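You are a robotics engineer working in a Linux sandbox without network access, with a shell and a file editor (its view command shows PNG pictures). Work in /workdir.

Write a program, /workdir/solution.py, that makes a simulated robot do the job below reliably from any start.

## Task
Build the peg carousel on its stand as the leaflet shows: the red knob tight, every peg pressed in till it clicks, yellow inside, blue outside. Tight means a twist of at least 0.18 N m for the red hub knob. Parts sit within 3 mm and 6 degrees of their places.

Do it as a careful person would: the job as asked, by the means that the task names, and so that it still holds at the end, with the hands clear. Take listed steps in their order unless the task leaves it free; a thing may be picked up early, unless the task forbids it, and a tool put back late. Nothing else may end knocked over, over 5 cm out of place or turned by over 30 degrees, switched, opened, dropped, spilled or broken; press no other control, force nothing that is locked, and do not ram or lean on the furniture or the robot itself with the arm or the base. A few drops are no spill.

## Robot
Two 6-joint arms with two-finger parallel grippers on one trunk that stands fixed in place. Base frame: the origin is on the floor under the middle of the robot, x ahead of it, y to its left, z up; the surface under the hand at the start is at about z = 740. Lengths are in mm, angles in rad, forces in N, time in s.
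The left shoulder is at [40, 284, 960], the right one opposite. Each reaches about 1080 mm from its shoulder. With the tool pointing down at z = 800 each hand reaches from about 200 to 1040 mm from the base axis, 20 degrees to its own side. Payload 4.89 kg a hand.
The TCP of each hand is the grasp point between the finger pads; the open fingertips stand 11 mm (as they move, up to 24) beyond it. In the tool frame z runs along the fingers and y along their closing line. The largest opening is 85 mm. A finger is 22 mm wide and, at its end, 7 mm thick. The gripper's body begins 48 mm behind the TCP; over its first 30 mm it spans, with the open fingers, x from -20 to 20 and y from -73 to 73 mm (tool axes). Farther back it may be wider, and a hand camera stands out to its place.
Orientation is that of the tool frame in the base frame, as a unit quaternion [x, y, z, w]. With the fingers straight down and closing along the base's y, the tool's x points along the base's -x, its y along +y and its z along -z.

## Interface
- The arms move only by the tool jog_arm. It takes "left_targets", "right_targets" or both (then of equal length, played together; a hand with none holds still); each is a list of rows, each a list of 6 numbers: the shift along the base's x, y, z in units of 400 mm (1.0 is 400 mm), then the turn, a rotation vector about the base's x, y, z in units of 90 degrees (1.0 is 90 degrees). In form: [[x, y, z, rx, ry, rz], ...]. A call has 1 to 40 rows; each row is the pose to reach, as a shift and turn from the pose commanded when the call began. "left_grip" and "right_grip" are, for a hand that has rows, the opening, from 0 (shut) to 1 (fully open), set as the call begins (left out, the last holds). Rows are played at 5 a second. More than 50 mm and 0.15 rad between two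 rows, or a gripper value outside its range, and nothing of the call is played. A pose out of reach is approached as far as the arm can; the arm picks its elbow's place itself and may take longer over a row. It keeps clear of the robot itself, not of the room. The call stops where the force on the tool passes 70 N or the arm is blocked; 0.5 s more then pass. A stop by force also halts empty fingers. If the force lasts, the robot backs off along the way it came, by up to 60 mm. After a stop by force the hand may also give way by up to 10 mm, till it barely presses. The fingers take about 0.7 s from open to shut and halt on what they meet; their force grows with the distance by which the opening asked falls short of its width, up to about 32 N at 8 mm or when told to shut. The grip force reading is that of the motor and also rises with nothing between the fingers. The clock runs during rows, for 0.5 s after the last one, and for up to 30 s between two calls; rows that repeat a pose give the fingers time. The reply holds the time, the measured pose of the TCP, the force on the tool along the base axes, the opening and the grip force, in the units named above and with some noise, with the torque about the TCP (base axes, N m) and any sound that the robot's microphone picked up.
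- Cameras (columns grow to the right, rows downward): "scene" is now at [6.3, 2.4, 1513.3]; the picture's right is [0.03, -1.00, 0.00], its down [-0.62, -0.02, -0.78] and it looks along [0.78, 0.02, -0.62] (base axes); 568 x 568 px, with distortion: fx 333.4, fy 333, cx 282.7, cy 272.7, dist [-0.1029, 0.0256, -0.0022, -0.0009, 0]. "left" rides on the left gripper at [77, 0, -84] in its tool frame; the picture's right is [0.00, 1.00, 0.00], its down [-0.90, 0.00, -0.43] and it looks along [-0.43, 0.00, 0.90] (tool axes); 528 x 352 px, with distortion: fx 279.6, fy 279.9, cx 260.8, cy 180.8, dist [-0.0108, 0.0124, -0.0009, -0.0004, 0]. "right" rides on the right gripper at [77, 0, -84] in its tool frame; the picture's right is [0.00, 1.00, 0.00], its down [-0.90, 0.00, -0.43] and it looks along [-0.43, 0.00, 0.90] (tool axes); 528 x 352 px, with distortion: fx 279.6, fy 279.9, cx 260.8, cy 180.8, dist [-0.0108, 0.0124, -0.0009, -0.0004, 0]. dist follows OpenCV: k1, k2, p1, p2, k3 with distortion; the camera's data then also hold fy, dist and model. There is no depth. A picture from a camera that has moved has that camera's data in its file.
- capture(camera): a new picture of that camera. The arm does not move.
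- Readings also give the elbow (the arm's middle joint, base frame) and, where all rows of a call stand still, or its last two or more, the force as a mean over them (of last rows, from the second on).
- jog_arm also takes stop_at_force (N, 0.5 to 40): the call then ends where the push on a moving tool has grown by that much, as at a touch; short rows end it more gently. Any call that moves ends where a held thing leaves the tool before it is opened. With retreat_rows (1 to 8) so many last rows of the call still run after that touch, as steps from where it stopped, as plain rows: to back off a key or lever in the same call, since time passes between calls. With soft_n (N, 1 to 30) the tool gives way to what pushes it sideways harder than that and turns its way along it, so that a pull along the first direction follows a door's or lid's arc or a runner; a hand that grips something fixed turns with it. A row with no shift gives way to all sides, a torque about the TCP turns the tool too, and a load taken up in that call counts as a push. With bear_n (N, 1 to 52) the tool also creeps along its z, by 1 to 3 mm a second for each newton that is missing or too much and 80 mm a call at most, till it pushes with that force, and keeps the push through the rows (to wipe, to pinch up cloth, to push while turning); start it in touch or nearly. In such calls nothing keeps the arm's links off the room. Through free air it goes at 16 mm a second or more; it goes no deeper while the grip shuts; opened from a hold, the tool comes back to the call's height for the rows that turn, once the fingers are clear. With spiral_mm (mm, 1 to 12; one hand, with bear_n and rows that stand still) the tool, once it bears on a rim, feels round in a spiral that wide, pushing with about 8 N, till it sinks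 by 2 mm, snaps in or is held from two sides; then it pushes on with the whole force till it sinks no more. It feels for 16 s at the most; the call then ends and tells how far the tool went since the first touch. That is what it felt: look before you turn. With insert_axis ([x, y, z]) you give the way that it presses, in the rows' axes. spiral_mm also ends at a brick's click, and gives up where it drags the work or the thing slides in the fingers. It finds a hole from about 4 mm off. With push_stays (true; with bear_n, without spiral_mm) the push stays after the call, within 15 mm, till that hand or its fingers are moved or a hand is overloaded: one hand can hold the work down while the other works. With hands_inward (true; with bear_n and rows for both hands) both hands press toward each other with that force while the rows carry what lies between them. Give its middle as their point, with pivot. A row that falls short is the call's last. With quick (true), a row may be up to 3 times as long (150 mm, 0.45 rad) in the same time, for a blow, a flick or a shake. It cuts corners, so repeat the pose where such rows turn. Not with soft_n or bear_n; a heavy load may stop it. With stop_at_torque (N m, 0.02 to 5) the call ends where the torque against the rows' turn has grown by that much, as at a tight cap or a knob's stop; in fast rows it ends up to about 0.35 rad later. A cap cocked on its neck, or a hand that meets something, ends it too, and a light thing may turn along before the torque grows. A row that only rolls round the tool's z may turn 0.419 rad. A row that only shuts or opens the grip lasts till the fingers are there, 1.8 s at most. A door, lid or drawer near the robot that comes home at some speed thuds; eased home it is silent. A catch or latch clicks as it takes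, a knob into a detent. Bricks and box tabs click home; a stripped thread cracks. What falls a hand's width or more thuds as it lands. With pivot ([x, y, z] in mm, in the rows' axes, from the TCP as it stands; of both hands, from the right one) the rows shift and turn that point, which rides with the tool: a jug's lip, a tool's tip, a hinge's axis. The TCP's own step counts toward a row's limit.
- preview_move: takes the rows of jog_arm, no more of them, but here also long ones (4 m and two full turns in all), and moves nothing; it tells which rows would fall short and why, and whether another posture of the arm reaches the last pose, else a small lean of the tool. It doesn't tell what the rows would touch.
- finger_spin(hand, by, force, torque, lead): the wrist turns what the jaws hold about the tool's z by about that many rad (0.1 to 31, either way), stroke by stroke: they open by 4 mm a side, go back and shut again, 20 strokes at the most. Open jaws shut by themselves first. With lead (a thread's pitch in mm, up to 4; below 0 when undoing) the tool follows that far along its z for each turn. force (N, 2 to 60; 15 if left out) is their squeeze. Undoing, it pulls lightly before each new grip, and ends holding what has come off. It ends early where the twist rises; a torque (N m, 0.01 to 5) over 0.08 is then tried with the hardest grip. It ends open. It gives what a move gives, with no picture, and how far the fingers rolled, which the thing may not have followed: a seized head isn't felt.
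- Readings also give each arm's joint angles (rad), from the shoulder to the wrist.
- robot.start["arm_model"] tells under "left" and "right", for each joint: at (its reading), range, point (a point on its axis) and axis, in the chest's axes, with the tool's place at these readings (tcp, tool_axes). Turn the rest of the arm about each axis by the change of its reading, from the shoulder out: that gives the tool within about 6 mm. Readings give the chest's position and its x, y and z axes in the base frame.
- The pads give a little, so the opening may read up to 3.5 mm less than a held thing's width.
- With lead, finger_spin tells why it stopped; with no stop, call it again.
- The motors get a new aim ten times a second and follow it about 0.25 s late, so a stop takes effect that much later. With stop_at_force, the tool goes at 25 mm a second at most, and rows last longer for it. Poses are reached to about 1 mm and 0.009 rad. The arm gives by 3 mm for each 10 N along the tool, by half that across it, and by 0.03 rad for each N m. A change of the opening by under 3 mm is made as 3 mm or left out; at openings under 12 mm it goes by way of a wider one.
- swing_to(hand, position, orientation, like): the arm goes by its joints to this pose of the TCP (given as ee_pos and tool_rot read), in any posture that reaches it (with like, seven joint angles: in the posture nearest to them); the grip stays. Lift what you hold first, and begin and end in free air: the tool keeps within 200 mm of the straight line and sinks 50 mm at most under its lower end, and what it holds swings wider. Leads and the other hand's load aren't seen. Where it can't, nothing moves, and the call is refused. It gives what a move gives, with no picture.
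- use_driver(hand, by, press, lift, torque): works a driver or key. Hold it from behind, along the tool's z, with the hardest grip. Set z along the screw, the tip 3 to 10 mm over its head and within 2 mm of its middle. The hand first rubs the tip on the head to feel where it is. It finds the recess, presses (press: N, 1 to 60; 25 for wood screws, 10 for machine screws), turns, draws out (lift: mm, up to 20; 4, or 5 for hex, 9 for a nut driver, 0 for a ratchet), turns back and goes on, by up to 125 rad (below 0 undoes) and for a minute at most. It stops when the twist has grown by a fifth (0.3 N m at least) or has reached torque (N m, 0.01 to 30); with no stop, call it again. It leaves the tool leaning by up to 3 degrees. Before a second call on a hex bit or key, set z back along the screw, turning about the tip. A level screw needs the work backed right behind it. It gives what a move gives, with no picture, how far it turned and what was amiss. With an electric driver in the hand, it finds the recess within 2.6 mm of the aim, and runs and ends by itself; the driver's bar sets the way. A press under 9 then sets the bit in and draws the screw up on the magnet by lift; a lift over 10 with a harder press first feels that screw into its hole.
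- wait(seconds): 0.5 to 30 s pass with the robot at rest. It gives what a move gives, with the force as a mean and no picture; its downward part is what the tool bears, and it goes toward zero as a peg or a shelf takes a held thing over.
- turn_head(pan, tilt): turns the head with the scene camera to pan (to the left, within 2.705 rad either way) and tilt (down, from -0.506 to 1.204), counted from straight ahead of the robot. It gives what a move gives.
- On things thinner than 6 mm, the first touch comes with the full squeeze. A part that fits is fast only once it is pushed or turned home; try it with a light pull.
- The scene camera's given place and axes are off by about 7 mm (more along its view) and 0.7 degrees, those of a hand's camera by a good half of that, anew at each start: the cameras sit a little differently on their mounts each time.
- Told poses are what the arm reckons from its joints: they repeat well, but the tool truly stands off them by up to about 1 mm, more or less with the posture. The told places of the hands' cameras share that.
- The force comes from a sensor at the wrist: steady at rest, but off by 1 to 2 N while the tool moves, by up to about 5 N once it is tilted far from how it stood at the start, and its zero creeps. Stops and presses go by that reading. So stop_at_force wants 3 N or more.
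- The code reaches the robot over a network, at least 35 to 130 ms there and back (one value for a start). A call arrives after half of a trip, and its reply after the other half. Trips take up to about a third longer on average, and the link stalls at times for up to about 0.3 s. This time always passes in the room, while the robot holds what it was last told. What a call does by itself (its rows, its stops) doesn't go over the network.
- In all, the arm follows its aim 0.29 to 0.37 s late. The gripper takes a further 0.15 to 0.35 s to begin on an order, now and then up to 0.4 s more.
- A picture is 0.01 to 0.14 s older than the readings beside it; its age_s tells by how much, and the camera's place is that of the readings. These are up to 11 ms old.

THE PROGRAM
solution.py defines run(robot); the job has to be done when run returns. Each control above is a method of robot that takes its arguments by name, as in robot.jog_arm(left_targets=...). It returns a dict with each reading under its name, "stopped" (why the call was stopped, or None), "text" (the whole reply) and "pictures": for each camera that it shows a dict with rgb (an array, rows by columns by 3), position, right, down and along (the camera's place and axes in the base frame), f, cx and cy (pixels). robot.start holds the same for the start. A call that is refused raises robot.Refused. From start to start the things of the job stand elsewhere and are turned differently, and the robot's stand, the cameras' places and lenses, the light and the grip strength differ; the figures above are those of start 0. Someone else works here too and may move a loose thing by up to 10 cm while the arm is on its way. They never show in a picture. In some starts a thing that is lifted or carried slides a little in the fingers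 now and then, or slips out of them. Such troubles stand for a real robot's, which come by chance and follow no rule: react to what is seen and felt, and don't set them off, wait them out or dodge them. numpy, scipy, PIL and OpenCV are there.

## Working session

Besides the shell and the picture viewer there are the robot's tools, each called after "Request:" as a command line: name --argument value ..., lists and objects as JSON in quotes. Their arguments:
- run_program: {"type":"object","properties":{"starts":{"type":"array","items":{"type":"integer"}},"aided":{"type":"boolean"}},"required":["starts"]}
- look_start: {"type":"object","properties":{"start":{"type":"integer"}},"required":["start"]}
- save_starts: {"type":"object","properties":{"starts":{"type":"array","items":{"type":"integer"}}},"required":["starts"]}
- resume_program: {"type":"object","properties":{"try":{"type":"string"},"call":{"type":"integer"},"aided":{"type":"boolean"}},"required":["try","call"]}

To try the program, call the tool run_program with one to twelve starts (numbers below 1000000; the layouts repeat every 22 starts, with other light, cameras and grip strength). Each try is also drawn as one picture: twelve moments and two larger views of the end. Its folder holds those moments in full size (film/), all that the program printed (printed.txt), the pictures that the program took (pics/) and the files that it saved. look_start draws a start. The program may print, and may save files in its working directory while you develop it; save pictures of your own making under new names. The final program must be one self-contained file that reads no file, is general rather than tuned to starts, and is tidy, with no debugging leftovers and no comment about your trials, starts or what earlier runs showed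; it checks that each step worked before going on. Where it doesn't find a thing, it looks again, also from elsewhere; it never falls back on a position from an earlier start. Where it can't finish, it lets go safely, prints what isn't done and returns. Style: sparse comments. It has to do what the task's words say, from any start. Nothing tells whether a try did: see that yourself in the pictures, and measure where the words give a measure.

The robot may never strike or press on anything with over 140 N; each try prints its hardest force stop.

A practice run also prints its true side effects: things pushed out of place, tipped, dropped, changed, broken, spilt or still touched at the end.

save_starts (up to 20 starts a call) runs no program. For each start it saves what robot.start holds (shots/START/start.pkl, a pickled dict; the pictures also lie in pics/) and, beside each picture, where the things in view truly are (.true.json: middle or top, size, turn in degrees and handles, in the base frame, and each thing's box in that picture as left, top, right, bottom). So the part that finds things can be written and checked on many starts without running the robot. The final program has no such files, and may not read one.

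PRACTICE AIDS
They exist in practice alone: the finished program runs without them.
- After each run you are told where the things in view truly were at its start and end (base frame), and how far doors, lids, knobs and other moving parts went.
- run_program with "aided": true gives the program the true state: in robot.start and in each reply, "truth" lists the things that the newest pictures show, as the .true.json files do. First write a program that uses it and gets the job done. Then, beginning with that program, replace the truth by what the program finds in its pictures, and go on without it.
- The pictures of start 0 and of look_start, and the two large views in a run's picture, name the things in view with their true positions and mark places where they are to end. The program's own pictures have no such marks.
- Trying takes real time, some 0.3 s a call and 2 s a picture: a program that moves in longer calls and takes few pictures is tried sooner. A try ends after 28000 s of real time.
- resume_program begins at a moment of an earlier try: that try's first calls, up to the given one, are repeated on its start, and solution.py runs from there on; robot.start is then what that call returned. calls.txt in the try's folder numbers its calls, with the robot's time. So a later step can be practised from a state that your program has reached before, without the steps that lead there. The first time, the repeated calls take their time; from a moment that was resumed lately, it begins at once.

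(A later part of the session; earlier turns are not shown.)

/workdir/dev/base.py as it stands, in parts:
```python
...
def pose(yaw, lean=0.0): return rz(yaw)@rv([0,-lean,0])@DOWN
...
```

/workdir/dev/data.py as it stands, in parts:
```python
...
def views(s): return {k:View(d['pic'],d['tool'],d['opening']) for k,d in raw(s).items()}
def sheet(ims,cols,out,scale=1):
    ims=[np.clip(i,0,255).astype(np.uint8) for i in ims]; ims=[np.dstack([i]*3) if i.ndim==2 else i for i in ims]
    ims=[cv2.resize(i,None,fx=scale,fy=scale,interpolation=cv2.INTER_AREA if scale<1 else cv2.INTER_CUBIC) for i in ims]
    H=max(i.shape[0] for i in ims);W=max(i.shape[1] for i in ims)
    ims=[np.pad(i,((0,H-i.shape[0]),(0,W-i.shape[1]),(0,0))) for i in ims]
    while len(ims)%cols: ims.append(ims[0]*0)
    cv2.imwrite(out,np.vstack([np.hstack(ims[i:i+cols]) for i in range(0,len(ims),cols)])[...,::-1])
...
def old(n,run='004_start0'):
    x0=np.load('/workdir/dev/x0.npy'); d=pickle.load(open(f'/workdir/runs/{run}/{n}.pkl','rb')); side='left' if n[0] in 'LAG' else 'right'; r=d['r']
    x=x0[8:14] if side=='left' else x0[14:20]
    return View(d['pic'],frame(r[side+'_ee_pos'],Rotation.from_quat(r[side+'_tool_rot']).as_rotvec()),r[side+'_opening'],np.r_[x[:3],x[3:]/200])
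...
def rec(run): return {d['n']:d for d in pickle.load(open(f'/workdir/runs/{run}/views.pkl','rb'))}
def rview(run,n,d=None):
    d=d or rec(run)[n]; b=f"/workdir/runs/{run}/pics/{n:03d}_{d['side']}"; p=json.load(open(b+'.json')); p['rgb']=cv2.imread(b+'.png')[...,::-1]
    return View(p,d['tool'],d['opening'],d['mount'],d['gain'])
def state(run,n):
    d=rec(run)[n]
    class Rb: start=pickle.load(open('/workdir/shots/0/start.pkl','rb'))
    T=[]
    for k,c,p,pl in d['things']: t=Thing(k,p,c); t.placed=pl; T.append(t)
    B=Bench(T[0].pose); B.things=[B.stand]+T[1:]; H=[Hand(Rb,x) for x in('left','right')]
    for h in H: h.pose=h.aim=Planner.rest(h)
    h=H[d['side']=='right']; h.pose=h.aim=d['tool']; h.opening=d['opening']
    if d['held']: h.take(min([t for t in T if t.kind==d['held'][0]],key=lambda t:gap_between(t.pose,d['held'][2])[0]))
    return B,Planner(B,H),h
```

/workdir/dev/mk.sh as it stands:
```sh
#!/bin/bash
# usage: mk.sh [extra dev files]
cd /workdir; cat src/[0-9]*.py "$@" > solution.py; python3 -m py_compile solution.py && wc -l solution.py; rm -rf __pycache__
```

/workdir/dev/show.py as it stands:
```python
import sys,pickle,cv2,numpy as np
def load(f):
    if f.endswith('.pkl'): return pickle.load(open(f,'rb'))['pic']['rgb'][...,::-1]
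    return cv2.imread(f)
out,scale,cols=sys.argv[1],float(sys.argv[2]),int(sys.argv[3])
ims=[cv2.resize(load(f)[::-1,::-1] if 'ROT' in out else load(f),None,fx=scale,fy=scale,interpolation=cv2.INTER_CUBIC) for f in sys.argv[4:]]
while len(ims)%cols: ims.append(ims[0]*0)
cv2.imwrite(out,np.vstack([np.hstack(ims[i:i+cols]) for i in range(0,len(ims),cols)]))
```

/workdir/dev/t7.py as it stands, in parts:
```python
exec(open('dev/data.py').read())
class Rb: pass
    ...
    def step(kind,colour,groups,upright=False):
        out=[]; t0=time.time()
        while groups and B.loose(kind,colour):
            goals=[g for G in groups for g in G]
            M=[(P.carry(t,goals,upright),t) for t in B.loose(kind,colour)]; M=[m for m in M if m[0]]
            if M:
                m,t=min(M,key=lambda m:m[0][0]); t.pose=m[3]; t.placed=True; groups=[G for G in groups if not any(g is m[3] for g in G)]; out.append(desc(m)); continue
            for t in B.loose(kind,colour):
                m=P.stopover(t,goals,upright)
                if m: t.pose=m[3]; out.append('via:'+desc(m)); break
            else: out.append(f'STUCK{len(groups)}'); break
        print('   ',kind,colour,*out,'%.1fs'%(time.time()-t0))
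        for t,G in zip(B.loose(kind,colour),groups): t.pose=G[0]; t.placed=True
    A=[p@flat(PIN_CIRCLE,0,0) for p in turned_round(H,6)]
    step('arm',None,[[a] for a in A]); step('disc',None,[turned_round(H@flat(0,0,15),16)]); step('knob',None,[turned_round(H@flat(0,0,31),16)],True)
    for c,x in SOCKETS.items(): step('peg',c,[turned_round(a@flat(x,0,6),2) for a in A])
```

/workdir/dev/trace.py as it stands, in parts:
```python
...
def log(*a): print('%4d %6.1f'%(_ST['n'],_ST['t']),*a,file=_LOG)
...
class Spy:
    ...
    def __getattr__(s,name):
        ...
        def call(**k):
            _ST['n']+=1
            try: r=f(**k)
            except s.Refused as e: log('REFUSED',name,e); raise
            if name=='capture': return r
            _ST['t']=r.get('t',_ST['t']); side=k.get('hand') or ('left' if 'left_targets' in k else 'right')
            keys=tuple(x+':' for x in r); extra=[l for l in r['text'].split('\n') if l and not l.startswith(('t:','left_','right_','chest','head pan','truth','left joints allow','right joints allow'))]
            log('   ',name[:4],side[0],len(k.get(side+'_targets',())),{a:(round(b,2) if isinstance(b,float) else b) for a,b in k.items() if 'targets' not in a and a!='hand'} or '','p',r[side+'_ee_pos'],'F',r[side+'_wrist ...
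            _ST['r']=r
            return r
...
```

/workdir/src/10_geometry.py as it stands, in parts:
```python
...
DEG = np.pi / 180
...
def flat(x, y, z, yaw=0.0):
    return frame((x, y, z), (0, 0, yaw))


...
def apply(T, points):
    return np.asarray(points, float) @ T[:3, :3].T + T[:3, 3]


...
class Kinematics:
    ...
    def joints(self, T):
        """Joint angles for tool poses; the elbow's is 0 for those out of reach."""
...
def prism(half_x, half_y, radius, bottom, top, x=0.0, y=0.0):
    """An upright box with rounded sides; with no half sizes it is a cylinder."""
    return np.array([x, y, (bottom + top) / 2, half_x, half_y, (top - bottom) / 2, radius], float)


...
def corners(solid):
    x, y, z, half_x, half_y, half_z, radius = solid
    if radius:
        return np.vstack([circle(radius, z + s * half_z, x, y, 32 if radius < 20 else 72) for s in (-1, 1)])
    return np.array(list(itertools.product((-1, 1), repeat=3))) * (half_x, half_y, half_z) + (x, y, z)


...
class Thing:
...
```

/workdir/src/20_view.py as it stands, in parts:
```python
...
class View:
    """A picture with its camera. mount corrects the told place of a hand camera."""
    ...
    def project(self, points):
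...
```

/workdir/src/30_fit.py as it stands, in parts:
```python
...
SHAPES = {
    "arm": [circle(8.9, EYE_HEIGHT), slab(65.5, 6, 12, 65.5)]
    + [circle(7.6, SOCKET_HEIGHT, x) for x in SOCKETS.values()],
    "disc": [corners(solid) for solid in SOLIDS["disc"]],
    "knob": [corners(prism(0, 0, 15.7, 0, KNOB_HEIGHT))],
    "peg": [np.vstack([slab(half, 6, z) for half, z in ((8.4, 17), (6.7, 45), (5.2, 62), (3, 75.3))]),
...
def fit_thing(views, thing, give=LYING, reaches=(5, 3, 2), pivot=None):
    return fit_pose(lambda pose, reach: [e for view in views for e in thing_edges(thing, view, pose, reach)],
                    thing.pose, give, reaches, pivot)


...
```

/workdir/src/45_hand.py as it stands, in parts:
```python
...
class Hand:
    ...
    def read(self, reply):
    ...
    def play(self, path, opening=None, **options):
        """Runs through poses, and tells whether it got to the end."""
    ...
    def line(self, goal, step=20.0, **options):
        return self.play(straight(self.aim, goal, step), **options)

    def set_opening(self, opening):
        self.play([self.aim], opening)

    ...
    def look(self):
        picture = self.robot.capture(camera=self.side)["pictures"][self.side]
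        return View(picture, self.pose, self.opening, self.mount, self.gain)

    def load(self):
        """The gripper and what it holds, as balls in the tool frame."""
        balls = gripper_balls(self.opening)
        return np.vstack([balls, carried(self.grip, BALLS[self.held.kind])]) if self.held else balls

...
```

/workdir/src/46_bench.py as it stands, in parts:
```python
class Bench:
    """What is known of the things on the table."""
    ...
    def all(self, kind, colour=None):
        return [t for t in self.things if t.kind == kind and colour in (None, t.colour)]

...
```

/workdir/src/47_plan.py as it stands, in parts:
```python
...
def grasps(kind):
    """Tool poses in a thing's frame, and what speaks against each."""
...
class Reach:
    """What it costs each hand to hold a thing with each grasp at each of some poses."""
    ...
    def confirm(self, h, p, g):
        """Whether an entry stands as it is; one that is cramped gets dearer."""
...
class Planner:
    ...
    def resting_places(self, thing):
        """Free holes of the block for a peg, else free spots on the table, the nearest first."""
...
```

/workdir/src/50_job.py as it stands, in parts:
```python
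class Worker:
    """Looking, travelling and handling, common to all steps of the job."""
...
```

View /workdir/runs/008_start19/film.png

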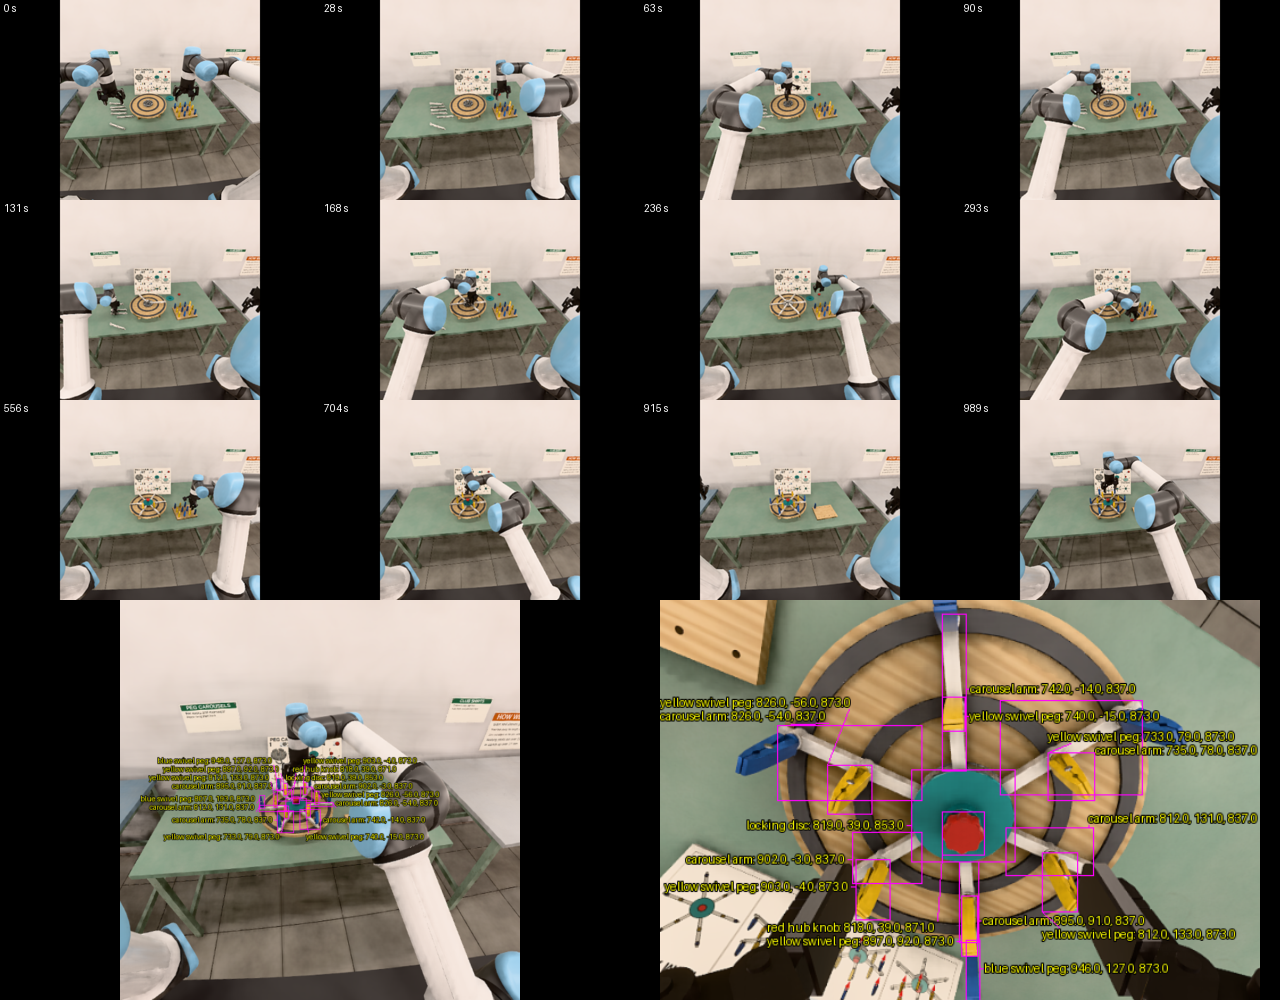

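```bash
cd /workdir; grep -B1 "HEIGHT" runs/008_start19/log.txt | grep -v "^--" | sed 's/  */ /g' | cut -c1-420 | head -44
```

```text
 52 95.0 jog_ l 1 {'stop_at_force': 5} p [874.2, 76.3, 856.3] F [0.1, -0.4, 1.7] o 11.9 stopped in row 1 (left hand): the force on the tool changed by as much as was asked; the commanded pose now lies on the row's line, as far along as the tool got
 52 95.0 HEIGHT [-0.03 0.12 0.76] rpy[0.1 0.1 0.1]
 68 120.0 jog_ l 1 {'stop_at_force': 5} p [824.0, -27.5, 855.7] F [-0.6, 0.4, 0.2] o 11.9 stopped in row 1 (left hand): the force on the tool changed by as much as was asked; the commanded pose now lies on the row's line, as far along as the tool got
 68 120.0 HEIGHT [ 0.18 -0.11 0.8 ] rpy[-0.1 -0.1 -0.1]
 83 145.8 jog_ l 1 {'stop_at_force': 5} p [814.7, 105.5, 855.6] F [-0.3, 1.0, 1.2] o 11.9 stopped in row 1 (left hand): the force on the tool changed by as much as was asked; the commanded pose now lies on the row's line, as far along as the tool got
 83 145.8 HEIGHT [-0.03 -0.32 0.71] rpy[-0.1 0.1 0.3]
 98 170.9 jog_ l 1 {'stop_at_force': 5} p [763.8, 1.5, 855.8] F [-0.5, 0.2, 0.6] o 11.9 stopped in row 1 (left hand): the force on the tool changed by as much as was asked; the commanded pose now lies on the row's line, as far along as the tool got
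 98 170.9 HEIGHT [-0.12 -0.11 1.01] rpy[-0.2 0.1 -0.2]
 114 197.6 jog_ l 1 {'stop_at_force': 5} p [758.7, 68.3, 855.6] F [-0.3, 0.3, 2.2] o 11.9 stopped in row 1 (left hand): the force on the tool changed by as much as was asked; the commanded pose now lies on the row's line, as far along as the tool got
 114 197.6 HEIGHT [ 0.06 -0.29 0.73] rpy[-0.3 -0. 0.1]
 129 220.1 jog_ l 1 {'stop_at_force': 5} p [878.4, 9.7, 857.0] F [-0.8, 0.3, 1.0] o 11.9 stopped in row 1 (left hand): the force on the tool changed by as much as was asked; the commanded pose now lies on the row's line, as far along as the tool got
 129 220.1 HEIGHT [ 0.47 -0.57 0.92] rpy[0.2 0.1 0.2]
 146 253.6 jog_ r 2 {'stop_at_force': 5} p [813.3, 37.1, 875.3] F [-0.2, 0.0, 1.4] o 31.6 stopped in row 2 (right hand): the force on the tool changed by as much as was asked; the commanded pose now lies on the row's line, as far along as the tool got
 146 253.6 HEIGHT [ 0.54 -0.07 2.06] rpy[-0.1 -0. 0.2]
 174 304.0 jog_ l 1 {'stop_at_force': 5} p [820.4, 40.1, 902.3] F [-0.5, 0.6, 0.9] o 32.0 stopped in row 1 (left hand): the force on the tool changed by as much as was asked; the commanded pose now lies on the row's line, as far along as the tool got
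 174 304.0 HEIGHT [ 0.42 -0.34 14.75] rpy[-0.1 -0.1 -0.2]
 176 372.2 fing l 0 {'by': 20, 'force': 15, 'torque': 0.25, 'lead': 1.25} p [819.2, 39.7, 900.4] F [-0.4, 0.5, 0.5] o 47.9 fingers rolled: 18.151 | strokes: 7
 176 372.2 HEIGHT [ 0.17 1.72 12.84] rpy[ 0.3 -0.7 -139.9]
 178 437.4 fing l 0 {'by': 20, 'force': 15, 'torque': 0.25, 'lead': 1.25} p [819.2, 39.7, 901.2] F [-0.1, 0.1, 0.0] o 47.9 fingers rolled: 15.708 | strokes: 6
 178 437.4 HEIGHT [ 0.29 2.04 13.65] rpy[ -0. -0.1 -139.7]
 180 452.9 fing l 0 {'by': 20, 'force': 15, 'torque': 0.25, 'lead': 1.25} p [818.5, 38.9, 904.8] F [0.1, 0.5, 0.6] o 0.0 fingers rolled: 0.0 | strokes: 0 | stopped: the grip shut on nothing
 180 452.9 HEIGHT [-0.64 -1.28 17.26] rpy[-0.5 -0.4 40.4]
 198 482.6 jog_ r 1 {'stop_at_force': 4} p [739.4, -14.2, 911.5] F [0.1, 0.4, 0.0] o 11.9 stopped in row 1 (right hand): the force on the tool changed by as much as was asked; the commanded pose now lies on the row's line, as far along as the tool got
 198 482.6 HEIGHT [0.34 0.02 8.45] rpy[-0.1 0.2 0.2]
 200 500.0 jog_ r 2 {'bear_n': 8, 'spiral_mm': 3, 'insert_axis': [0, 0, -1]} p [738.8, -15.3, 908.1] F [3.2, 2.6, 9.0] o 11.9 the right tool went since the first touch: [-0.6, -1.1, -2.8]
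 200 500.0 HEIGHT [ 0.31 -0.31 5.06] rpy[ 0.1 -0.7 -0. ]
 201 501.6 jog_ r 2 {'stop_at_force': 35} p [739.3, -14.8, 902.9] F [0.4, -0.2, 39.0] o 11.9 heard: snap
 201 501.6 HEIGHT [ 1.13 -0.22 -0.14] rpy[ 0. -0.8 0.1]
 218 527.4 jog_ r 1 {'stop_at_force': 4} p [731.5, 79.6, 908.9] F [0.1, 0.7, 0.6] o 11.9 stopped in row 1 (right hand): the force on the tool changed by as much as was asked; the commanded pose now lies on the row's line, as far along as the tool got
 218 527.4 HEIGHT [-0.55 -0.45 8.66] rpy[0.1 0.3 0.1]
 220 544.8 jog_ r 2 {'bear_n': 8, 'spiral_mm': 3, 'insert_axis': [0, 0, -1]} p [731.1, 77.6, 905.1] F [5.5, 2.4, 8.7] o 11.9 the right tool went since the first touch: [-0.5, -2.1, -2.9]
 220 544.8 HEIGHT [ 0.97 -1.52 4.87] rpy[ 0.9 -0.6 0.4]
 221 546.4 jog_ r 2 {'stop_at_force': 35} p [731.2, 77.7, 900.8] F [2.7, -0.4, 38.1] o 11.9 heard: snap
 221 546.4 HEIGHT [ 1.18 -1.49 0.57] rpy[ 0.8 -0.7 -0. ]
 238 574.1 jog_ r 1 {'stop_at_force': 4} p [824.2, -55.8, 907.7] F [0.2, 0.7, 0.3] o 11.9 stopped in row 1 (right hand): the force on the tool changed by as much as was asked; the commanded pose now lies on the row's line, as far along as the tool got
 238 574.1 HEIGHT [-0.68 0.04 7.76] rpy[-0.3 0.3 -0.2]
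 239 575.7 jog_ r 2 {'stop_at_force': 35} p [824.0, -55.7, 900.5] F [-3.4, -1.3, 25.1] o 11.9 heard: snap
 239 575.7 HEIGHT [-0.58 0.04 0.56] rpy[-0.5 0.3 -0.1]
 257 610.8 jog_ l 1 {'stop_at_force': 4} p [812.7, 135.1, 911.7] F [-0.2, 0.1, -0.4] o 11.9 stopped in row 1 (left hand): the force on the tool changed by as much as was asked; the commanded pose now lies on the row's line, as far along as the tool got
 257 610.8 HEIGHT [0.33 0.21 8.26] rpy[ 0. -0.1 0.1]
 259 628.5 jog_ l 2 {'bear_n': 8, 'spiral_mm': 3, 'insert_axis': [0, 0, -1]} p [811.1, 136.0, 907.9] F [0.9, -5.4, 9.1] o 11.9 the left tool went since the first touch: [-1.8, 0.9, -1.6]
 259 628.5 HEIGHT [ 0.12 -0.74 4.48] rpy[ 0.5 -0.8 -0.8]
 260 630.1 jog_ l 2 {'stop_at_force': 35} p [811.8, 136.6, 899.4] F [-3.0, -3.7, 31.5] o 11.9 heard: snap
 260 630.1 HEIGHT [-0.62 -0. -4.03] rpy[ 0.5 -0.6 -0. ]
```

```bash
cd /workdir && sed -i "s/' | '.join(extra))/' | '.join(extra).replace('the force on the tool changed by as much as was asked; the commanded pose now lies on the row\\\\'s line, as far along as the tool got','FORCE'))/" dev/trace.py; grep -c "'FORCE'" dev/trace.py; grep -B1 "HEIGHT" runs/008_start19/log.txt | grep -v "^--" | sed 's/  */ /g; s/stopped in row.*as far along as the tool got/STOP/; s/rpy.*//; s/.insert_axis.: .0, 0, -1.//; s/ p \[[^]]*\]//' | tail -n +45 | paste - - | cut -c1-200; echo; grep -A3 "offer" runs/008_start19/log.txt | grep -c look; awk '/offer/{f=1} f&&/fit_pose/{printf "%s ", $0; n++; if(n==2){print ""; n=0; f=0}}' runs/008_start19/log.txt | sed 's/  */ /g; s/rpy\[[^]]*\]//g; s/fit_pose share//g'
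```

```text
1
 276 655.6 jog_ l 1 {'stop_at_force': 4} F [0.5, -0.7, -2.2] o 11.9 STOP	 276 655.6 HEIGHT [-0.18 -0.18 7.53] 
 277 657.2 jog_ l 2 {'stop_at_force': 35} F [-1.6, 1.1, 20.0] o 11.9 heard: snap	 277 657.2 HEIGHT [ 0.18 -0.32 0.56] 
 294 686.6 jog_ r 1 {'stop_at_force': 4} F [0.9, 0.9, 0.5] o 11.9 STOP	 294 686.6 HEIGHT [ 0.6 -0.19 8.47] 
 296 704.0 jog_ r 2 {'bear_n': 8, 'spiral_mm': 3, } F [3.7, 3.2, 9.2] o 11.9 the right tool went since the first touch: [-1.2, -1.4, -2.9]	 296 704.0 HEIGHT [ 0.78 -0.92 4.84] 
 297 705.6 jog_ r 2 {'stop_at_force': 35} F [2.4, 0.3, 34.6] o 11.9 heard: snap	 297 705.6 HEIGHT [ 1.36 -0.64 0.29] 
 313 730.3 jog_ r 1 {'stop_at_force': 4} F [0.4, 1.1, 1.0] o 11.9 STOP	 313 730.3 HEIGHT [ 0.37 -0.33 7.36] 
 314 731.9 jog_ r 2 {'stop_at_force': 35} F [-4.8, -1.9, 29.1] o 11.9 heard: snap	 314 731.9 HEIGHT [ 0.14 -0.1 0.65] 
 331 757.9 jog_ r 1 {'stop_at_force': 4} F [-0.5, 0.8, 2.1] o 11.9 STOP	 331 757.9 HEIGHT [ 0.05 0.25 10.55] 
 333 775.3 jog_ r 2 {'bear_n': 8, 'spiral_mm': 3, } F [1.3, 1.3, 8.2] o 11.9 the right tool went since the first touch: [-0.7, -3.6, -6.5]	 333 775.3 HEIGHT [ 0.71 -3.18 3.95] 
 334 776.9 jog_ r 2 {'stop_at_force': 35} F [-4.8, -0.9, 40.3] o 11.9 heard: snap	 334 776.9 HEIGHT [ 0.67 -2.56 -0.54] 
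 351 804.2 jog_ r 1 {'stop_at_force': 4} F [0.2, 0.4, 0.4] o 11.9 STOP	 351 804.2 HEIGHT [ 0.32 -0.17 7.95] 
 352 805.8 jog_ r 2 {'stop_at_force': 35} F [-2.6, -1.3, 25.8] o 11.9 heard: snap	 352 805.8 HEIGHT [ 0.31 -0.36 0.65] 
 371 840.9 jog_ l 1 {'stop_at_force': 4} F [-0.8, 0.8, 0.6] o 11.9 STOP	 371 840.9 HEIGHT [0.48 0.02 8.24] 
 373 858.5 jog_ l 2 {'bear_n': 8, 'spiral_mm': 3, } F [-1.2, -6.2, 10.6] o 11.9 the left tool went since the first touch: [-1.3, 1.2, -2.8]	 373 858.5 HEIGHT [-0.31 -1.08 3.4 ] 
 374 860.1 jog_ l 2 {'stop_at_force': 35} F [-4.8, -2.1, 35.6] o 11.9 heard: snap	 374 860.1 HEIGHT [-2.09 -0.66 -5.01] 
 391 887.0 jog_ l 1 {'stop_at_force': 4} F [1.8, -1.3, -3.5] o 11.9 STOP	 391 887.0 HEIGHT [0.22 0.22 8.56] 
 393 904.6 jog_ l 2 {'bear_n': 8, 'spiral_mm': 3, } F [-0.2, -2.4, 5.7] o 11.9 the left tool went since the first touch: [-1.8, 1.4, -2.8]	 393 904.6 HEIGHT [-0.8 2.03 3.14] 
 394 906.2 jog_ l 2 {'stop_at_force': 35} F [-1.0, -1.7, 33.9] o 11.9 heard: snap	 394 906.2 HEIGHT [0.18 1.71 0.37] 
 412 939.2 jog_ r 1 {'stop_at_force': 4} F [0.7, 0.2, 1.3] o 11.9 STOP	 412 939.2 HEIGHT [-0.58 -0.21 8.99] 
 414 956.7 jog_ r 2 {'bear_n': 8, 'spiral_mm': 3, } F [-2.5, -0.4, 8.7] o 11.9 the right tool went since the first touch: [0.9, 0.8, -3.3]	 414 956.7 HEIGHT [-1.33 -0.39 4.5 ] 
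 415 958.2 jog_ r 2 {'stop_at_force': 35} F [-4.5, -4.3, 34.6] o 11.9 heard: snap	 415 958.2 HEIGHT [-2.78 -0.8 -0.46] 

20
 50 92.2  0.95 moved [-0.11 -0.29 0. ]  50 92.2  0.92 moved [-0.36 -0.23 0. ]  
 66 117.2  0.86 moved [0.1 0.54 0. ]  66 117.2  0.90 moved [-0.14 -0.1 0. ]  
 81 143.0  0.82 moved [-0.14 -0.39 0. ]  81 143.0  0.89 moved [0.04 0.64 0. ]  
 96 168.2  0.87 moved [ 0.34 -0.06 0. ]  96 168.2  0.91 moved [0.16 0.36 0. ]  
 112 194.9  0.79 moved [-0.25 0.39 0. ]  112 194.9  0.94 moved [ 0.02 -0.21 0. ]  
 127 217.2  0.82 moved [-0.1 0.05 0. ]  127 217.2  0.85 moved [-0.39 0.36 0. ]  
 144 250.3  0.74 moved [-1.1 -1.06 0. ]  144 250.3  0.96 moved [ 0.66 -0.03 0. ]  
 172 301.9  0.82 moved [1.33 0.94 0. ]  172 301.9  0.41 moved [-0.23 -0.09 0. ]  
 196 480.3  0.81 moved [-1.65 -0.96 0. ]  196 480.3  1.00 moved [0.31 0.16 0. ]  
 216 525.2  0.77 moved [0.16 0.12 0. ]  216 525.2  1.00 moved [ 0.14 -0.1 0. ]  
 236 571.9  0.78 moved [-0.11 -0.5 0. ]  236 571.9  0.97 moved [-0.09 0.1 0. ]  
 255 608.6  0.76 moved [1.64 1.59 0. ]  255 608.6  0.98 moved [ 0.18 -0.02 0. ]  
 274 653.4  0.82 moved [-0.28 -0.46 0. ]  274 653.4  0.89 moved [0. 0.03 0. ]  
 292 684.3  0.84 moved [-1.58 -1.02 0. ]  292 684.3  0.87 moved [-0.49 0.18 0. ]  
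 311 728.0  0.83 moved [0.09 0.13 0. ]  311 728.0  0.98 moved [-0.01 -0.19 0. ]  
 329 755.7  0.78 moved [0.08 0.77 0. ]  329 755.7  1.00 moved [-0.04 0.05 0. ]  
 349 802.0  0.81 moved [-0.06 -1.05 0. ]  349 802.0  0.97 moved [0.29 0.02 0. ]  
 369 838.6  0.73 moved [1.62 1.47 0. ]  369 838.6  0.84 moved [-0.18 -0.34 -0. ]  
 389 884.7  0.85 moved [-0. 0.29 0. ]  389 884.7  0.94 moved [-0.33 0.27 0. ]  
 410 936.9  0.83 moved [-2.26 -1.86 0. ]  410 936.9  0.25 moved [-0.11 -0.26 0. ]  
```

```bash
cd /workdir && P=runs/008_start19/pics; ls $P/*.png | sed 's/.*\///' | tr '\n' ' ' | cut -c 600-1100; python3 dev/show.py /tmp/ROT1.png 0.75 4 $P/{136_right,140_right,144_right,149_right,151_right,155_right,172_left,175_left,177_left,179_left,196_right,205_right}.png
```

```text
_right.png 171_right.png 175_right.png 180_right.png 182_right.png 187_right.png 198_left.png 203_left.png 206_left.png 209_left.png 212_left.png 215_left.png 217_left.png 220_left.png 225_right.png 229_right.png 233_right.png 236_right.png 240_right.png 243_right.png 246_right.png 250_right.png 254_right.png 258_right.png 261_right.png 264_right.png 268_right.png 272_right.png 276_right.png 280_right.png 283_right.png 289_left.png 293_left.png 296_left.png 299_left.png 303_left.png 306_left.png [ WARN:0@0.007] global loadsave.cpp:275 findDecoder imread_('runs/008_start19/pics/136_right.png'): can't open/read file: check file path/integrity
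Traceback (most recent call last):
  File "/workdir/dev/show.py", line 6, in <module>
    ims=[cv2.resize(load(f)[::-1,::-1] if 'ROT' in out else load(f),None,fx=scale,fy=scale,interpolation=cv2.INTER_CUBIC) for f in sys.argv[4:]]
                    ~~~~~~~^^^^^^^^^^^
TypeError: 'NoneType' object is not subscriptable
```

```bash
cd /workdir && python3 - <<'E'
s=open('dev/data.py').read()
i=s.index('def rview'); j=s.index('def state')
s=s[:i]+'''_REC={}
def rview(run,n):
    R=_REC.get(run) or _REC.setdefault(run,rec(run)); d=R[n]; F=sorted([f for f in glob.glob(f'/workdir/runs/{run}/pics/*t.png') if '/000_' not in f],key=lambda f:int(f.split('/')[-1].split('_')[0]))
    assert len(F)==len(R),(len(F),len(R))
    b=F[list(R).index(n)][:-4]; p=json.load(open(b+'.json')); p['rgb']=cv2.imread(b+'.png')[...,::-1]
    return View(p,d['tool'],d['opening'],d['mount'],d['gain'])
def drawn(run,n,scale=1,over=True):
    v=rview(run,n); im=cv2.resize(np.clip(v.rgb,0,255).astype(np.uint8),None,fx=scale,fy=scale,interpolation=cv2.INTER_CUBIC)
    for k,c,p,pl in _REC[run][n]['things'] if over else ():
        for sh in SHAPES.get(k,()):
            px=(v.project(apply(p,sh))+0.5)*scale-0.5
            if abs(px).max()<3000: cv2.polylines(im,[cv2.convexHull(np.round(px*8).astype(np.int32))],True,(255,0,255),1,cv2.LINE_AA,3)
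    im=np.ascontiguousarray(im[::-1,::-1]); cv2.putText(im,str(n),(4,16),0,0.6,(255,255,0),2); return im
'''+s[j:]
open('dev/data.py','w').write(s)
E
cat > dev/v.py <<'E'
# usage: v.py run scale cols overlay n...
exec(open('/workdir/dev/data.py').read())
run=sys.argv[1]; R=rec(run); N=[min(R,key=lambda k:abs(k-int(n))) for n in sys.argv[5:]]
sheet([drawn(run,n,float(sys.argv[2]),int(sys.argv[4])) for n in N],int(sys.argv[3]),'/tmp/a.png')
E
python3 dev/v.py 008_start19 0.75 4 0 140 144 149 155 172 175 177 179 196 205 406 410; tail -3 runs/008_start19/calls.txt | cut -c1-200
```

```text
427 987.2 s jog_arm
428 988.7 s jog_arm
429 988.8 s capture
```

View /tmp/a.png

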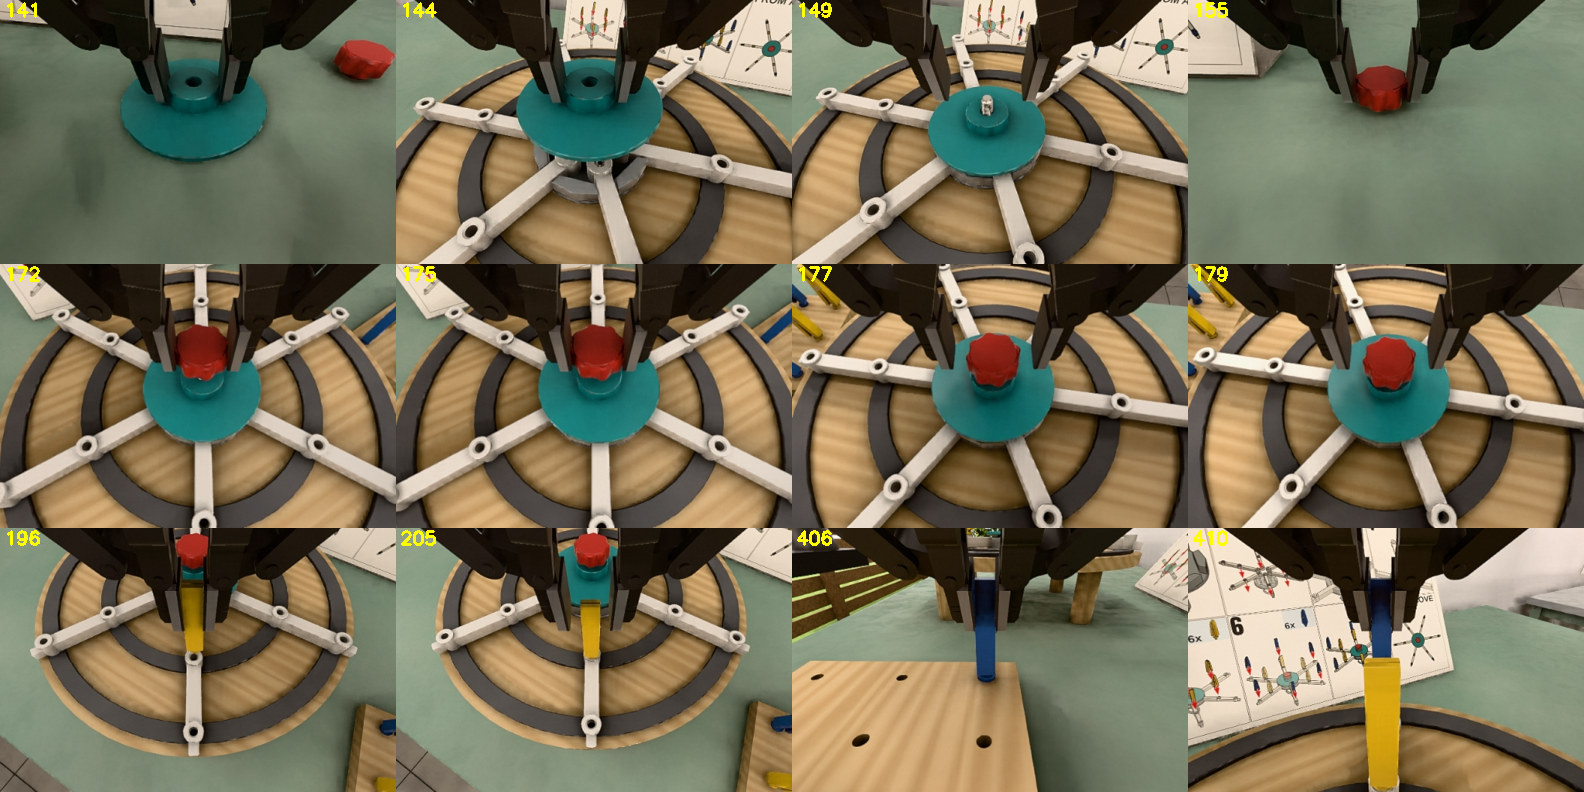

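```bash
cd /workdir && cat > /tmp/t.py <<'E'
exec(open('dev/data.py').read())
run='008_start19'; R=rec(run); print(list(R)[38:52])
ims=[]
for n,p in ((141,(1054,-312,752)),(152,(1054,-312,752)),(177,(819,39,878)),(179,(819,39,875)),(205,(819,39,875))):
    v=rview(run,min(R,key=lambda k:abs(k-n))); c=v.project(np.array([p],float))[0]; ims.append(cv2.getRectSubPix(np.uint8(np.clip(v.rgb*1.3,0,255)),(100,100),tuple(c))[::-1,::-1])
v=old('B08'); 
sheet(ims,5,'/tmp/a.png',3)
V=[rview(run,n) for n in (138,141,152) if n in R]
for z0 in (0,2,4,5,6,7,8):
  for r in (15,15.5,16):
    SHAPES['knob']=[corners(prism(0,0,r,z0,18))]; print(z0,r,['%.2f'%fit_thing([v],Thing('knob',flat(1053.5,-312,740),'red'))[1] for v in V],end=' | ')
  print()
E
python3 /tmp/t.py
cat >> dev/trace.py <<'E'
def revive(robot,run,n):
    R=[d for d in pickle.load(open(f'/workdir/runs/{run}/views.pkl','rb')) if d['n']<=n]; d=R[-1]; w=Worker(robot); T=[]; _ST['n']=n
    for k,c,p,pl in d['things']: t=Thing(k,p,c); t.placed=pl; T.append(t)
    w.bench=B=Bench(T[0].pose); B.things=[B.stand]+T[1:]; w.planner=Planner(B,w.hands)
    for h in w.hands:
        e=[x for x in R if x['side']==h.side][-1]; h.mount,h.gain=e['mount'],e['gain']
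    return w
E
cat > dev/e6.py <<'E'
def run(robot):
    robot=Spy(robot); w=revive(robot,'008_start19',174); B=w.bench; h=w.hands[0]; t=B.all('knob')[0]
    SHAPES['knob']=[corners(prism(0,0,15.5,6,18))]
    t.pose=B.stand.pose@flat(0,0,45)
    def meas():
        t.pose,sh=fit_thing([h.look()],t,(0,0,8,0,0,0),(6,4,3)); log('KNOB z %.1f tips %.1f'%(t.pose[2,3],h.pose[2,3]-23.3),'torque',_ST.get('r',{}).get('left_torque'),'q6',h.kin.joints(h.pose)[5])
    meas()
    for i in range(9):
        h.read(robot.finger_spin(hand=h.side,by=6.28,force=15,torque=0.25,lead=2.0)); h.aim=h.pose; stop=h.stopped; meas()
        T=h.aim.copy(); T[:3,3]=t.pose[:3,3]+(0,0,7+23.3); h.line(T,opening=45)
        if stop: break
    h.set_opening(0); robot.wait(seconds=1); log(_ST['r']['left_torque'])
    for i in range(14):
        h.play([h.aim@flat(0,0,0,0.03)]); log(_ST['r']['left_torque'],h.kin.joints(h.pose)[5])
E
dev/mk.sh dev/trace.py dev/e6.py
```

```text
[119, 123, 127, 132, 137, 141, 144, 149, 151, 155, 165, 169, 172, 175]
0 15 ['0.42'] | 0 15.5 ['0.40'] | 0 16 ['0.48'] | 
2 15 ['0.00'] | 2 15.5 ['0.00'] | 2 16 ['0.50'] | 
4 15 ['0.53'] | 4 15.5 ['0.55'] | 4 16 ['0.35'] | 
5 15 ['0.68'] | 5 15.5 ['0.65'] | 5 16 ['0.69'] | 
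6 15 ['0.71'] | 6 15.5 ['0.82'] | 6 16 ['0.81'] | 
7 15 ['0.52'] | 7 15.5 ['0.60'] | 7 16 ['0.86'] | 
8 15 ['0.41'] | 8 15.5 ['0.44'] | 8 16 ['0.58'] | 
1213 solution.py
```

View /tmp/a.png

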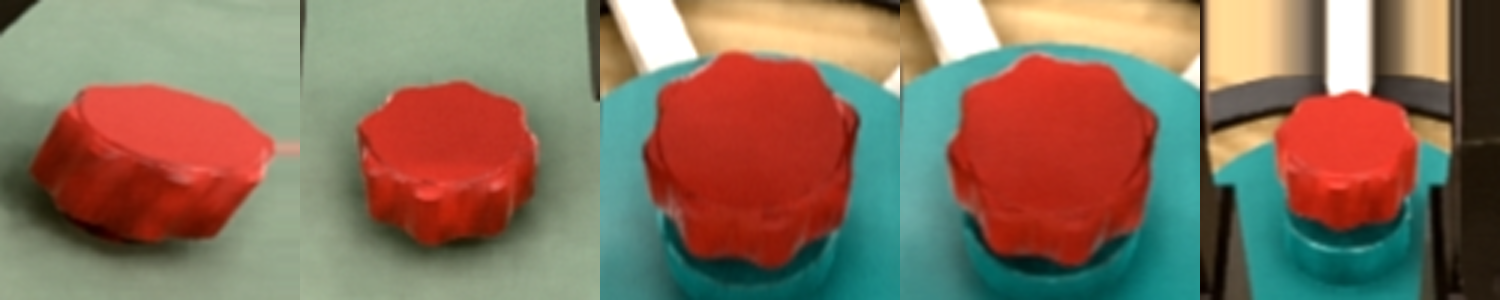

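Request:
resume_program --try "008_start19" --call 174

```text
start 19: the program ran to its end; ended at 542 s after 38 calls; force stops 0; side effects: pc knob is still touched; picture: runs/009_start19/film.png
truly, at the start (base frame, mm): carousel arm middle [629.0, 302.0, 748.0], turned -113.0 degrees; carousel arm middle [738.0, 251.0, 748.0], turned -86.0 degrees; carousel arm middle [784.0, 319.0, 748.0], turned -89.0 degrees; carousel arm middle [832.0, 332.0, 748.0], turned -91.0 degrees; carousel arm middle [873.0, 349.0, 748.0], turned -86.0 degrees; carousel arm middle [929.0, 375.0, 748.0], turned -97.0 degrees; locking disc middle [1001.0, -198.0, 748.0], turned -101.0 degrees; red hub knob middle [1054.0, -312.0, 749.0], turned -78.0 degrees; yellow swivel peg middle [700.0, -238.0, 784.0], turned -82.0 degrees; yellow swivel peg middle [782.0, -383.0, 784.0], turned -82.0 degrees; yellow swivel peg middle [826.0, -272.0, 784.0], turned -82.0 degrees; yellow swivel peg middle [715.0, -341.0, 784.0], turned -82.0 degrees; yellow swivel peg middle [759.0, -229.0, 784.0], turned -82.0 degrees; yellow swivel peg middle [841.0, -375.0, 784.0], turned -82.0 degrees; blue swivel peg middle [767.0, -281.0, 784.0], turned -82.0 degrees; blue swivel peg middle [707.0, -289.0, 784.0], turned -82.0 degrees
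truly, at the end (base frame, mm): carousel arm middle [736.0, 80.0, 837.0], turned 154.0 degrees; carousel arm middle [897.0, 89.0, 837.0], turned 33.0 degrees; carousel arm middle [817.0, 133.0, 837.0], turned 90.0 degrees; carousel arm middle [741.0, -12.0, 837.0], turned -146.0 degrees; carousel arm middle [823.0, -53.0, 837.0], turned -87.0 degrees; carousel arm middle [901.0, -3.0, 837.0], turned -27.0 degrees; locking disc middle [819.0, 38.0, 853.0], turned -89.0 degrees; red hub knob middle [819.0, 39.0, 870.0], turned 154.0 degrees; yellow swivel peg middle [700.0, -238.0, 784.0], turned -82.0 degrees; yellow swivel peg middle [782.0, -383.0, 784.0], turned -82.0 degrees; yellow swivel peg middle [826.0, -272.0, 784.0], turned -82.0 degrees; yellow swivel peg middle [715.0, -341.0, 784.0], turned -82.0 degrees; yellow swivel peg middle [759.0, -229.0, 784.0], turned -82.0 degrees; yellow swivel peg middle [841.0, -375.0, 784.0], turned -82.0 degrees; blue swivel peg middle [767.0, -281.0, 784.0], turned -82.0 degrees; blue swivel peg middle [707.0, -289.0, 784.0], turned -82.0 degrees
```

```bash
cd /workdir && grep -v "look\|fit_pose\|jog_" runs/009_start19/log.txt | sed 's/  */ /g; s/{.*}//' | cut -c1-260; grep "heard" runs/009_start19/log.txt
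```

```text
 0 0.0 __init__ None
 175 0.0 KNOB z 875.9 tips 879.2 torque None q6 -0.1504004323932332
 176 334.5 fing l 0  p [819.2, 39.7, 901.2] F [-0.4, 0.4, 0.5] o 47.9 fingers rolled: 6.283 | strokes: 4
 177 334.5 KNOB z 868.7 tips 877.9 torque [-0.04, -0.06, 0.0] q6 -0.1396585136997493
 179 366.8 fing l 0  p [819.0, 37.6, 899.0] F [0.3, 0.8, 0.2] o 47.9 fingers rolled: 6.283 | strokes: 4
 180 366.8 KNOB z 866.9 tips 875.7 torque [-0.12, 0.04, -0.01] q6 -0.13313721487304486
 182 398.8 fing l 0  p [819.5, 37.5, 897.9] F [-0.2, 0.5, 0.2] o 47.9 fingers rolled: 6.283 | strokes: 4
 183 398.8 KNOB z 866.1 tips 874.6 torque [-0.07, -0.03, -0.01] q6 -0.13085337668685854
 185 431.1 fing l 0  p [819.7, 37.3, 899.1] F [-0.1, 0.7, -0.1] o 47.6 fingers rolled: 6.283 | strokes: 4
 186 431.1 KNOB z 865.0 tips 875.8 torque [-0.1, 0.0, -0.02] q6 -0.12327761635169646
 188 463.1 fing l 0  p [819.2, 36.9, 896.8] F [-0.5, 0.1, -0.4] o 47.9 fingers rolled: 6.283 | strokes: 4
 189 463.1 KNOB z 864.3 tips 873.5 torque [-0.03, -0.05, -0.01] q6 -0.12109899618738737
 191 495.9 fing l 0  p [819.2, 36.5, 896.4] F [0.2, 0.3, 0.0] o 47.9 fingers rolled: 6.283 | strokes: 4
 192 495.9 KNOB z 862.8 tips 873.1 torque [-0.03, 0.05, -0.02] q6 -0.11130101356350026
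 194 523.5 fing l 0  p [818.6, 36.8, 894.5] F [0.1, 0.7, 0.2] o 47.9 fingers rolled: 2.461 | strokes: 4 | stopped: the twist at the wrist rose to the torque asked for
 195 523.5 KNOB z 861.9 tips 871.2 torque [-0.1, 0.03, -0.04] q6 0.3331773067496234
 198 528.8 wait r 0  p [400.3, -560.4, 1100.4] F [0.1, 0.4, 0.6] o 44.9 
 198 528.8 [-0.05, 0.05, -0.03]
 199 529.7 [-0.07, 0.03, 0.04] 0.3078253946991703
 200 530.6 [-0.12, 0.04, 0.23] 0.28516800625180694
 201 531.6 [-0.32, -0.11, 0.36] 0.2584713809460095
 202 532.5 [-0.22, -0.02, 0.44] 0.22508234760653728
 203 533.4 [-0.07, -0.06, 0.49] 0.1968265448545087
 204 534.4 [-0.24, -0.01, 0.49] 0.164353700371155
 205 535.3 [-0.34, 0.1, 0.55] 0.1389902665938257
 206 536.2 [-0.3, 0.06, 0.56] 0.10846737870245697
 207 537.1 [-0.12, -0.01, 0.52] 0.081201238798058
 208 538.0 [-0.32, -0.12, 0.42] 0.047355534044557016
 209 539.0 [-0.32, 0.03, 0.44] 0.019995865575264327
 210 539.9 [-0.2, -0.02, 0.41] -0.012378461740541497
 211 540.8 [-0.27, 0.1, 0.43] -0.04635533873243367
 212 541.7 [-0.28, 0.05, 0.39] -0.07046594010187342
```

```bash
cd /workdir && python3 - <<'E'
s=open('dev/t7.py').read()
s=s.replace("            else: out.append(f'STUCK{len(groups)}'); break","""            else:
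                out.append(f'STUCK{len(groups)}')
                if len(sys.argv)>1 and kind!='arm':
                    print(t.pose[:3,3])
                    for nm,R in (('here',Reach(P,t,[t.pose])),('between',Reach(P,t,P.resting_places(t)[:24])),('there',Reach(P,t,goals,upright))):
                        lean=np.round(np.arcsin(R.grasps[:,2,0])/-DEG).astype(int)
                        for h in (0,1):
                            a=sorted(set(lean[np.isfinite(R.cost[h]).any(0)].tolist()))
                            for p,g in np.argwhere(np.isfinite(R.cost[h])): R.confirm(h,p,g)
                            print(nm,h,'reach',a,'free',sorted(set(lean[np.isfinite(R.cost[h]).any(0)].tolist())))
                break""")
open('dev/t7.py','w').write(s)
E
python3 dev/t7.py 3 5 7 | cut -c1-260
```

```text
3 {'arm': 6, 'disc': 1, 'knob': 1, 'block': 1, 'leaflet': 1} 6 6 2.1s
    arm None l0(4) l0(7) l0(10) r0(11) l10(28) STUCK1 0.6s
    disc None r5(15) 0.0s
    knob None via:r10(24) r0(0) 0.5s
    peg yellow r0(1) r0(2) r0(2) l0(6) r10(26) r15(36) 0.4s
[ 744.35 -195.07  746.  ]
here 0 reach [-55, -50, -45, -40, -35, -30, -25, -20, -15, -10, -5, 5, 10, 15, 20, 25, 30, 35, 40, 45, 50] free []
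here 1 reach [-55, -50, -45, -40, -35, -30, -25, -20, -15, -10, -5, 0, 5, 10, 15, 20, 25, 30, 35, 40, 45, 50] free []
between 0 reach [-55, -50, -45, -40, -35, -30, -25, -20, -15, -10, -5, 0, 5, 10, 15, 20, 25, 30, 35, 40, 45, 50] free [-50, -45, -40, -35, -30, -25, -20, -15, -10, -5, 0, 5, 10, 15, 20, 25, 30, 35, 40, 45, 50]
between 1 reach [-55, -50, -45, -40, -35, -30, -25, -20, -15, -10, -5, 0, 5, 10, 15, 20, 25, 30, 35, 40, 45, 50] free [-55, -50, -45, -40, -35, -30, -25, -20, -15, -10, -5, 0, 5, 10, 15, 20, 25, 30, 35, 40, 45, 50]
there 0 reach [-55, -50, -45, -40, -35, -30, 30, 35, 40, 45, 50] free [-55, -50, -45, -40, -35, -30, 30, 35, 40, 45, 50]
there 1 reach [30, 35, 40, 45, 50] free [30, 35, 40, 45, 50]
    peg blue r0(1) r0(2) r0(2) l15(34) r20(48) STUCK1 6.2s
5 {'arm': 6, 'disc': 1, 'knob': 1, 'block': 1, 'leaflet': 1} 6 6 1.9s
    arm None l0(1) l0(2) l0(3) l0(4) l0(6) l0(14) 0.4s
    disc None r-35(87) 0.1s
[1061.53  -82.28  740.  ]
here 0 reach [] free []
here 1 reach [-55, -50, -45, 45, 50] free []
between 0 reach [-55, -50, -45, -40, -35, -30, -25, -20, -15, -10, -5, 0, 5, 10, 15, 20, 25, 30, 35, 40, 45, 50] free [-55, -50, -45, -40, -35, -30, -25, -20, -15, -10, -5, 0, 5, 10, 15, 20, 25, 30, 35, 40, 45, 50]
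between 1 reach [-55, -50, -45, -40, -35, -30, -25, -20, -15, -10, -5, 0, 5, 10, 15, 20, 25, 30, 35, 40, 45, 50] free [-55, -50, -45, -40, -35, -30, -25, -20, -15, -10, -5, 0, 5, 10, 15, 20, 25, 30, 35, 40, 45, 50]
there 0 reach [0] free [0]
there 1 reach [] free []
    knob None STUCK1 23.5s
    peg yellow r0(1) r10(26) l15(37) r25(57) r40(89) via:r0(16) l0(4) 0.4s
    peg blue r0(1) r0(5) r15(37) l25(58) via:r0(17) l0(5) via:r0(18) l0(5) 0.5s
7 {'arm': 6, 'disc': 1, 'knob': 1, 'block': 1, 'leaflet': 1} 6 6 2.0s
    arm None l0(4) l0(4) l0(5) l0(6) l0(10) l40(90) 0.5s
    disc None r15(35) 0.0s
    knob None via:r0(7) l0(0) 0.6s
    peg yellow l0(1) r0(1) l0(2) r0(2) l15(34) r30(67) 0.4s
[ 790.57 -117.28  746.  ]
here 0 reach [-55, -50, -45, -40, -35, -30, -25, -20, -15, -10, -5, 5, 10, 15, 20, 25, 30, 35, 40, 45, 50] free []
here 1 reach [-55, -50, -45, -40, -35, -30, -25, -20, -15, -10, -5, 0, 5, 10, 15, 20, 25, 30, 35, 40, 45, 50] free []
between 0 reach [-55, -50, -45, -40, -35, -30, -25, -20, -15, -10, -5, 0, 5, 10, 15, 20, 25, 30, 35, 40, 45, 50] free [-55, -50, -45, -40, -35, -30, -25, -20, -15, -10, -5, 0, 5, 10, 15, 20, 25, 30, 35, 40, 45, 50]
between 1 reach [-55, -50, -45, -40, -35, -30, -25, -20, -15, -10, -5, 0, 5, 10, 15, 20, 25, 30, 35, 40, 45, 50] free [-55, -50, -45, -40, -35, -30, -25, -20, -15, -10, -5, 0, 5, 10, 15, 20, 25, 30, 35, 40, 45, 50]
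there 0 reach [30, 35, 40, 45, 50] free [30, 35, 40, 45, 50]
there 1 reach [-55, -50, -45, 45, 50] free [-55, -50, -45, 45, 50]
    peg blue r0(1) r0(2) r0(3) l10(24) l25(58) STUCK1 6.5s
```

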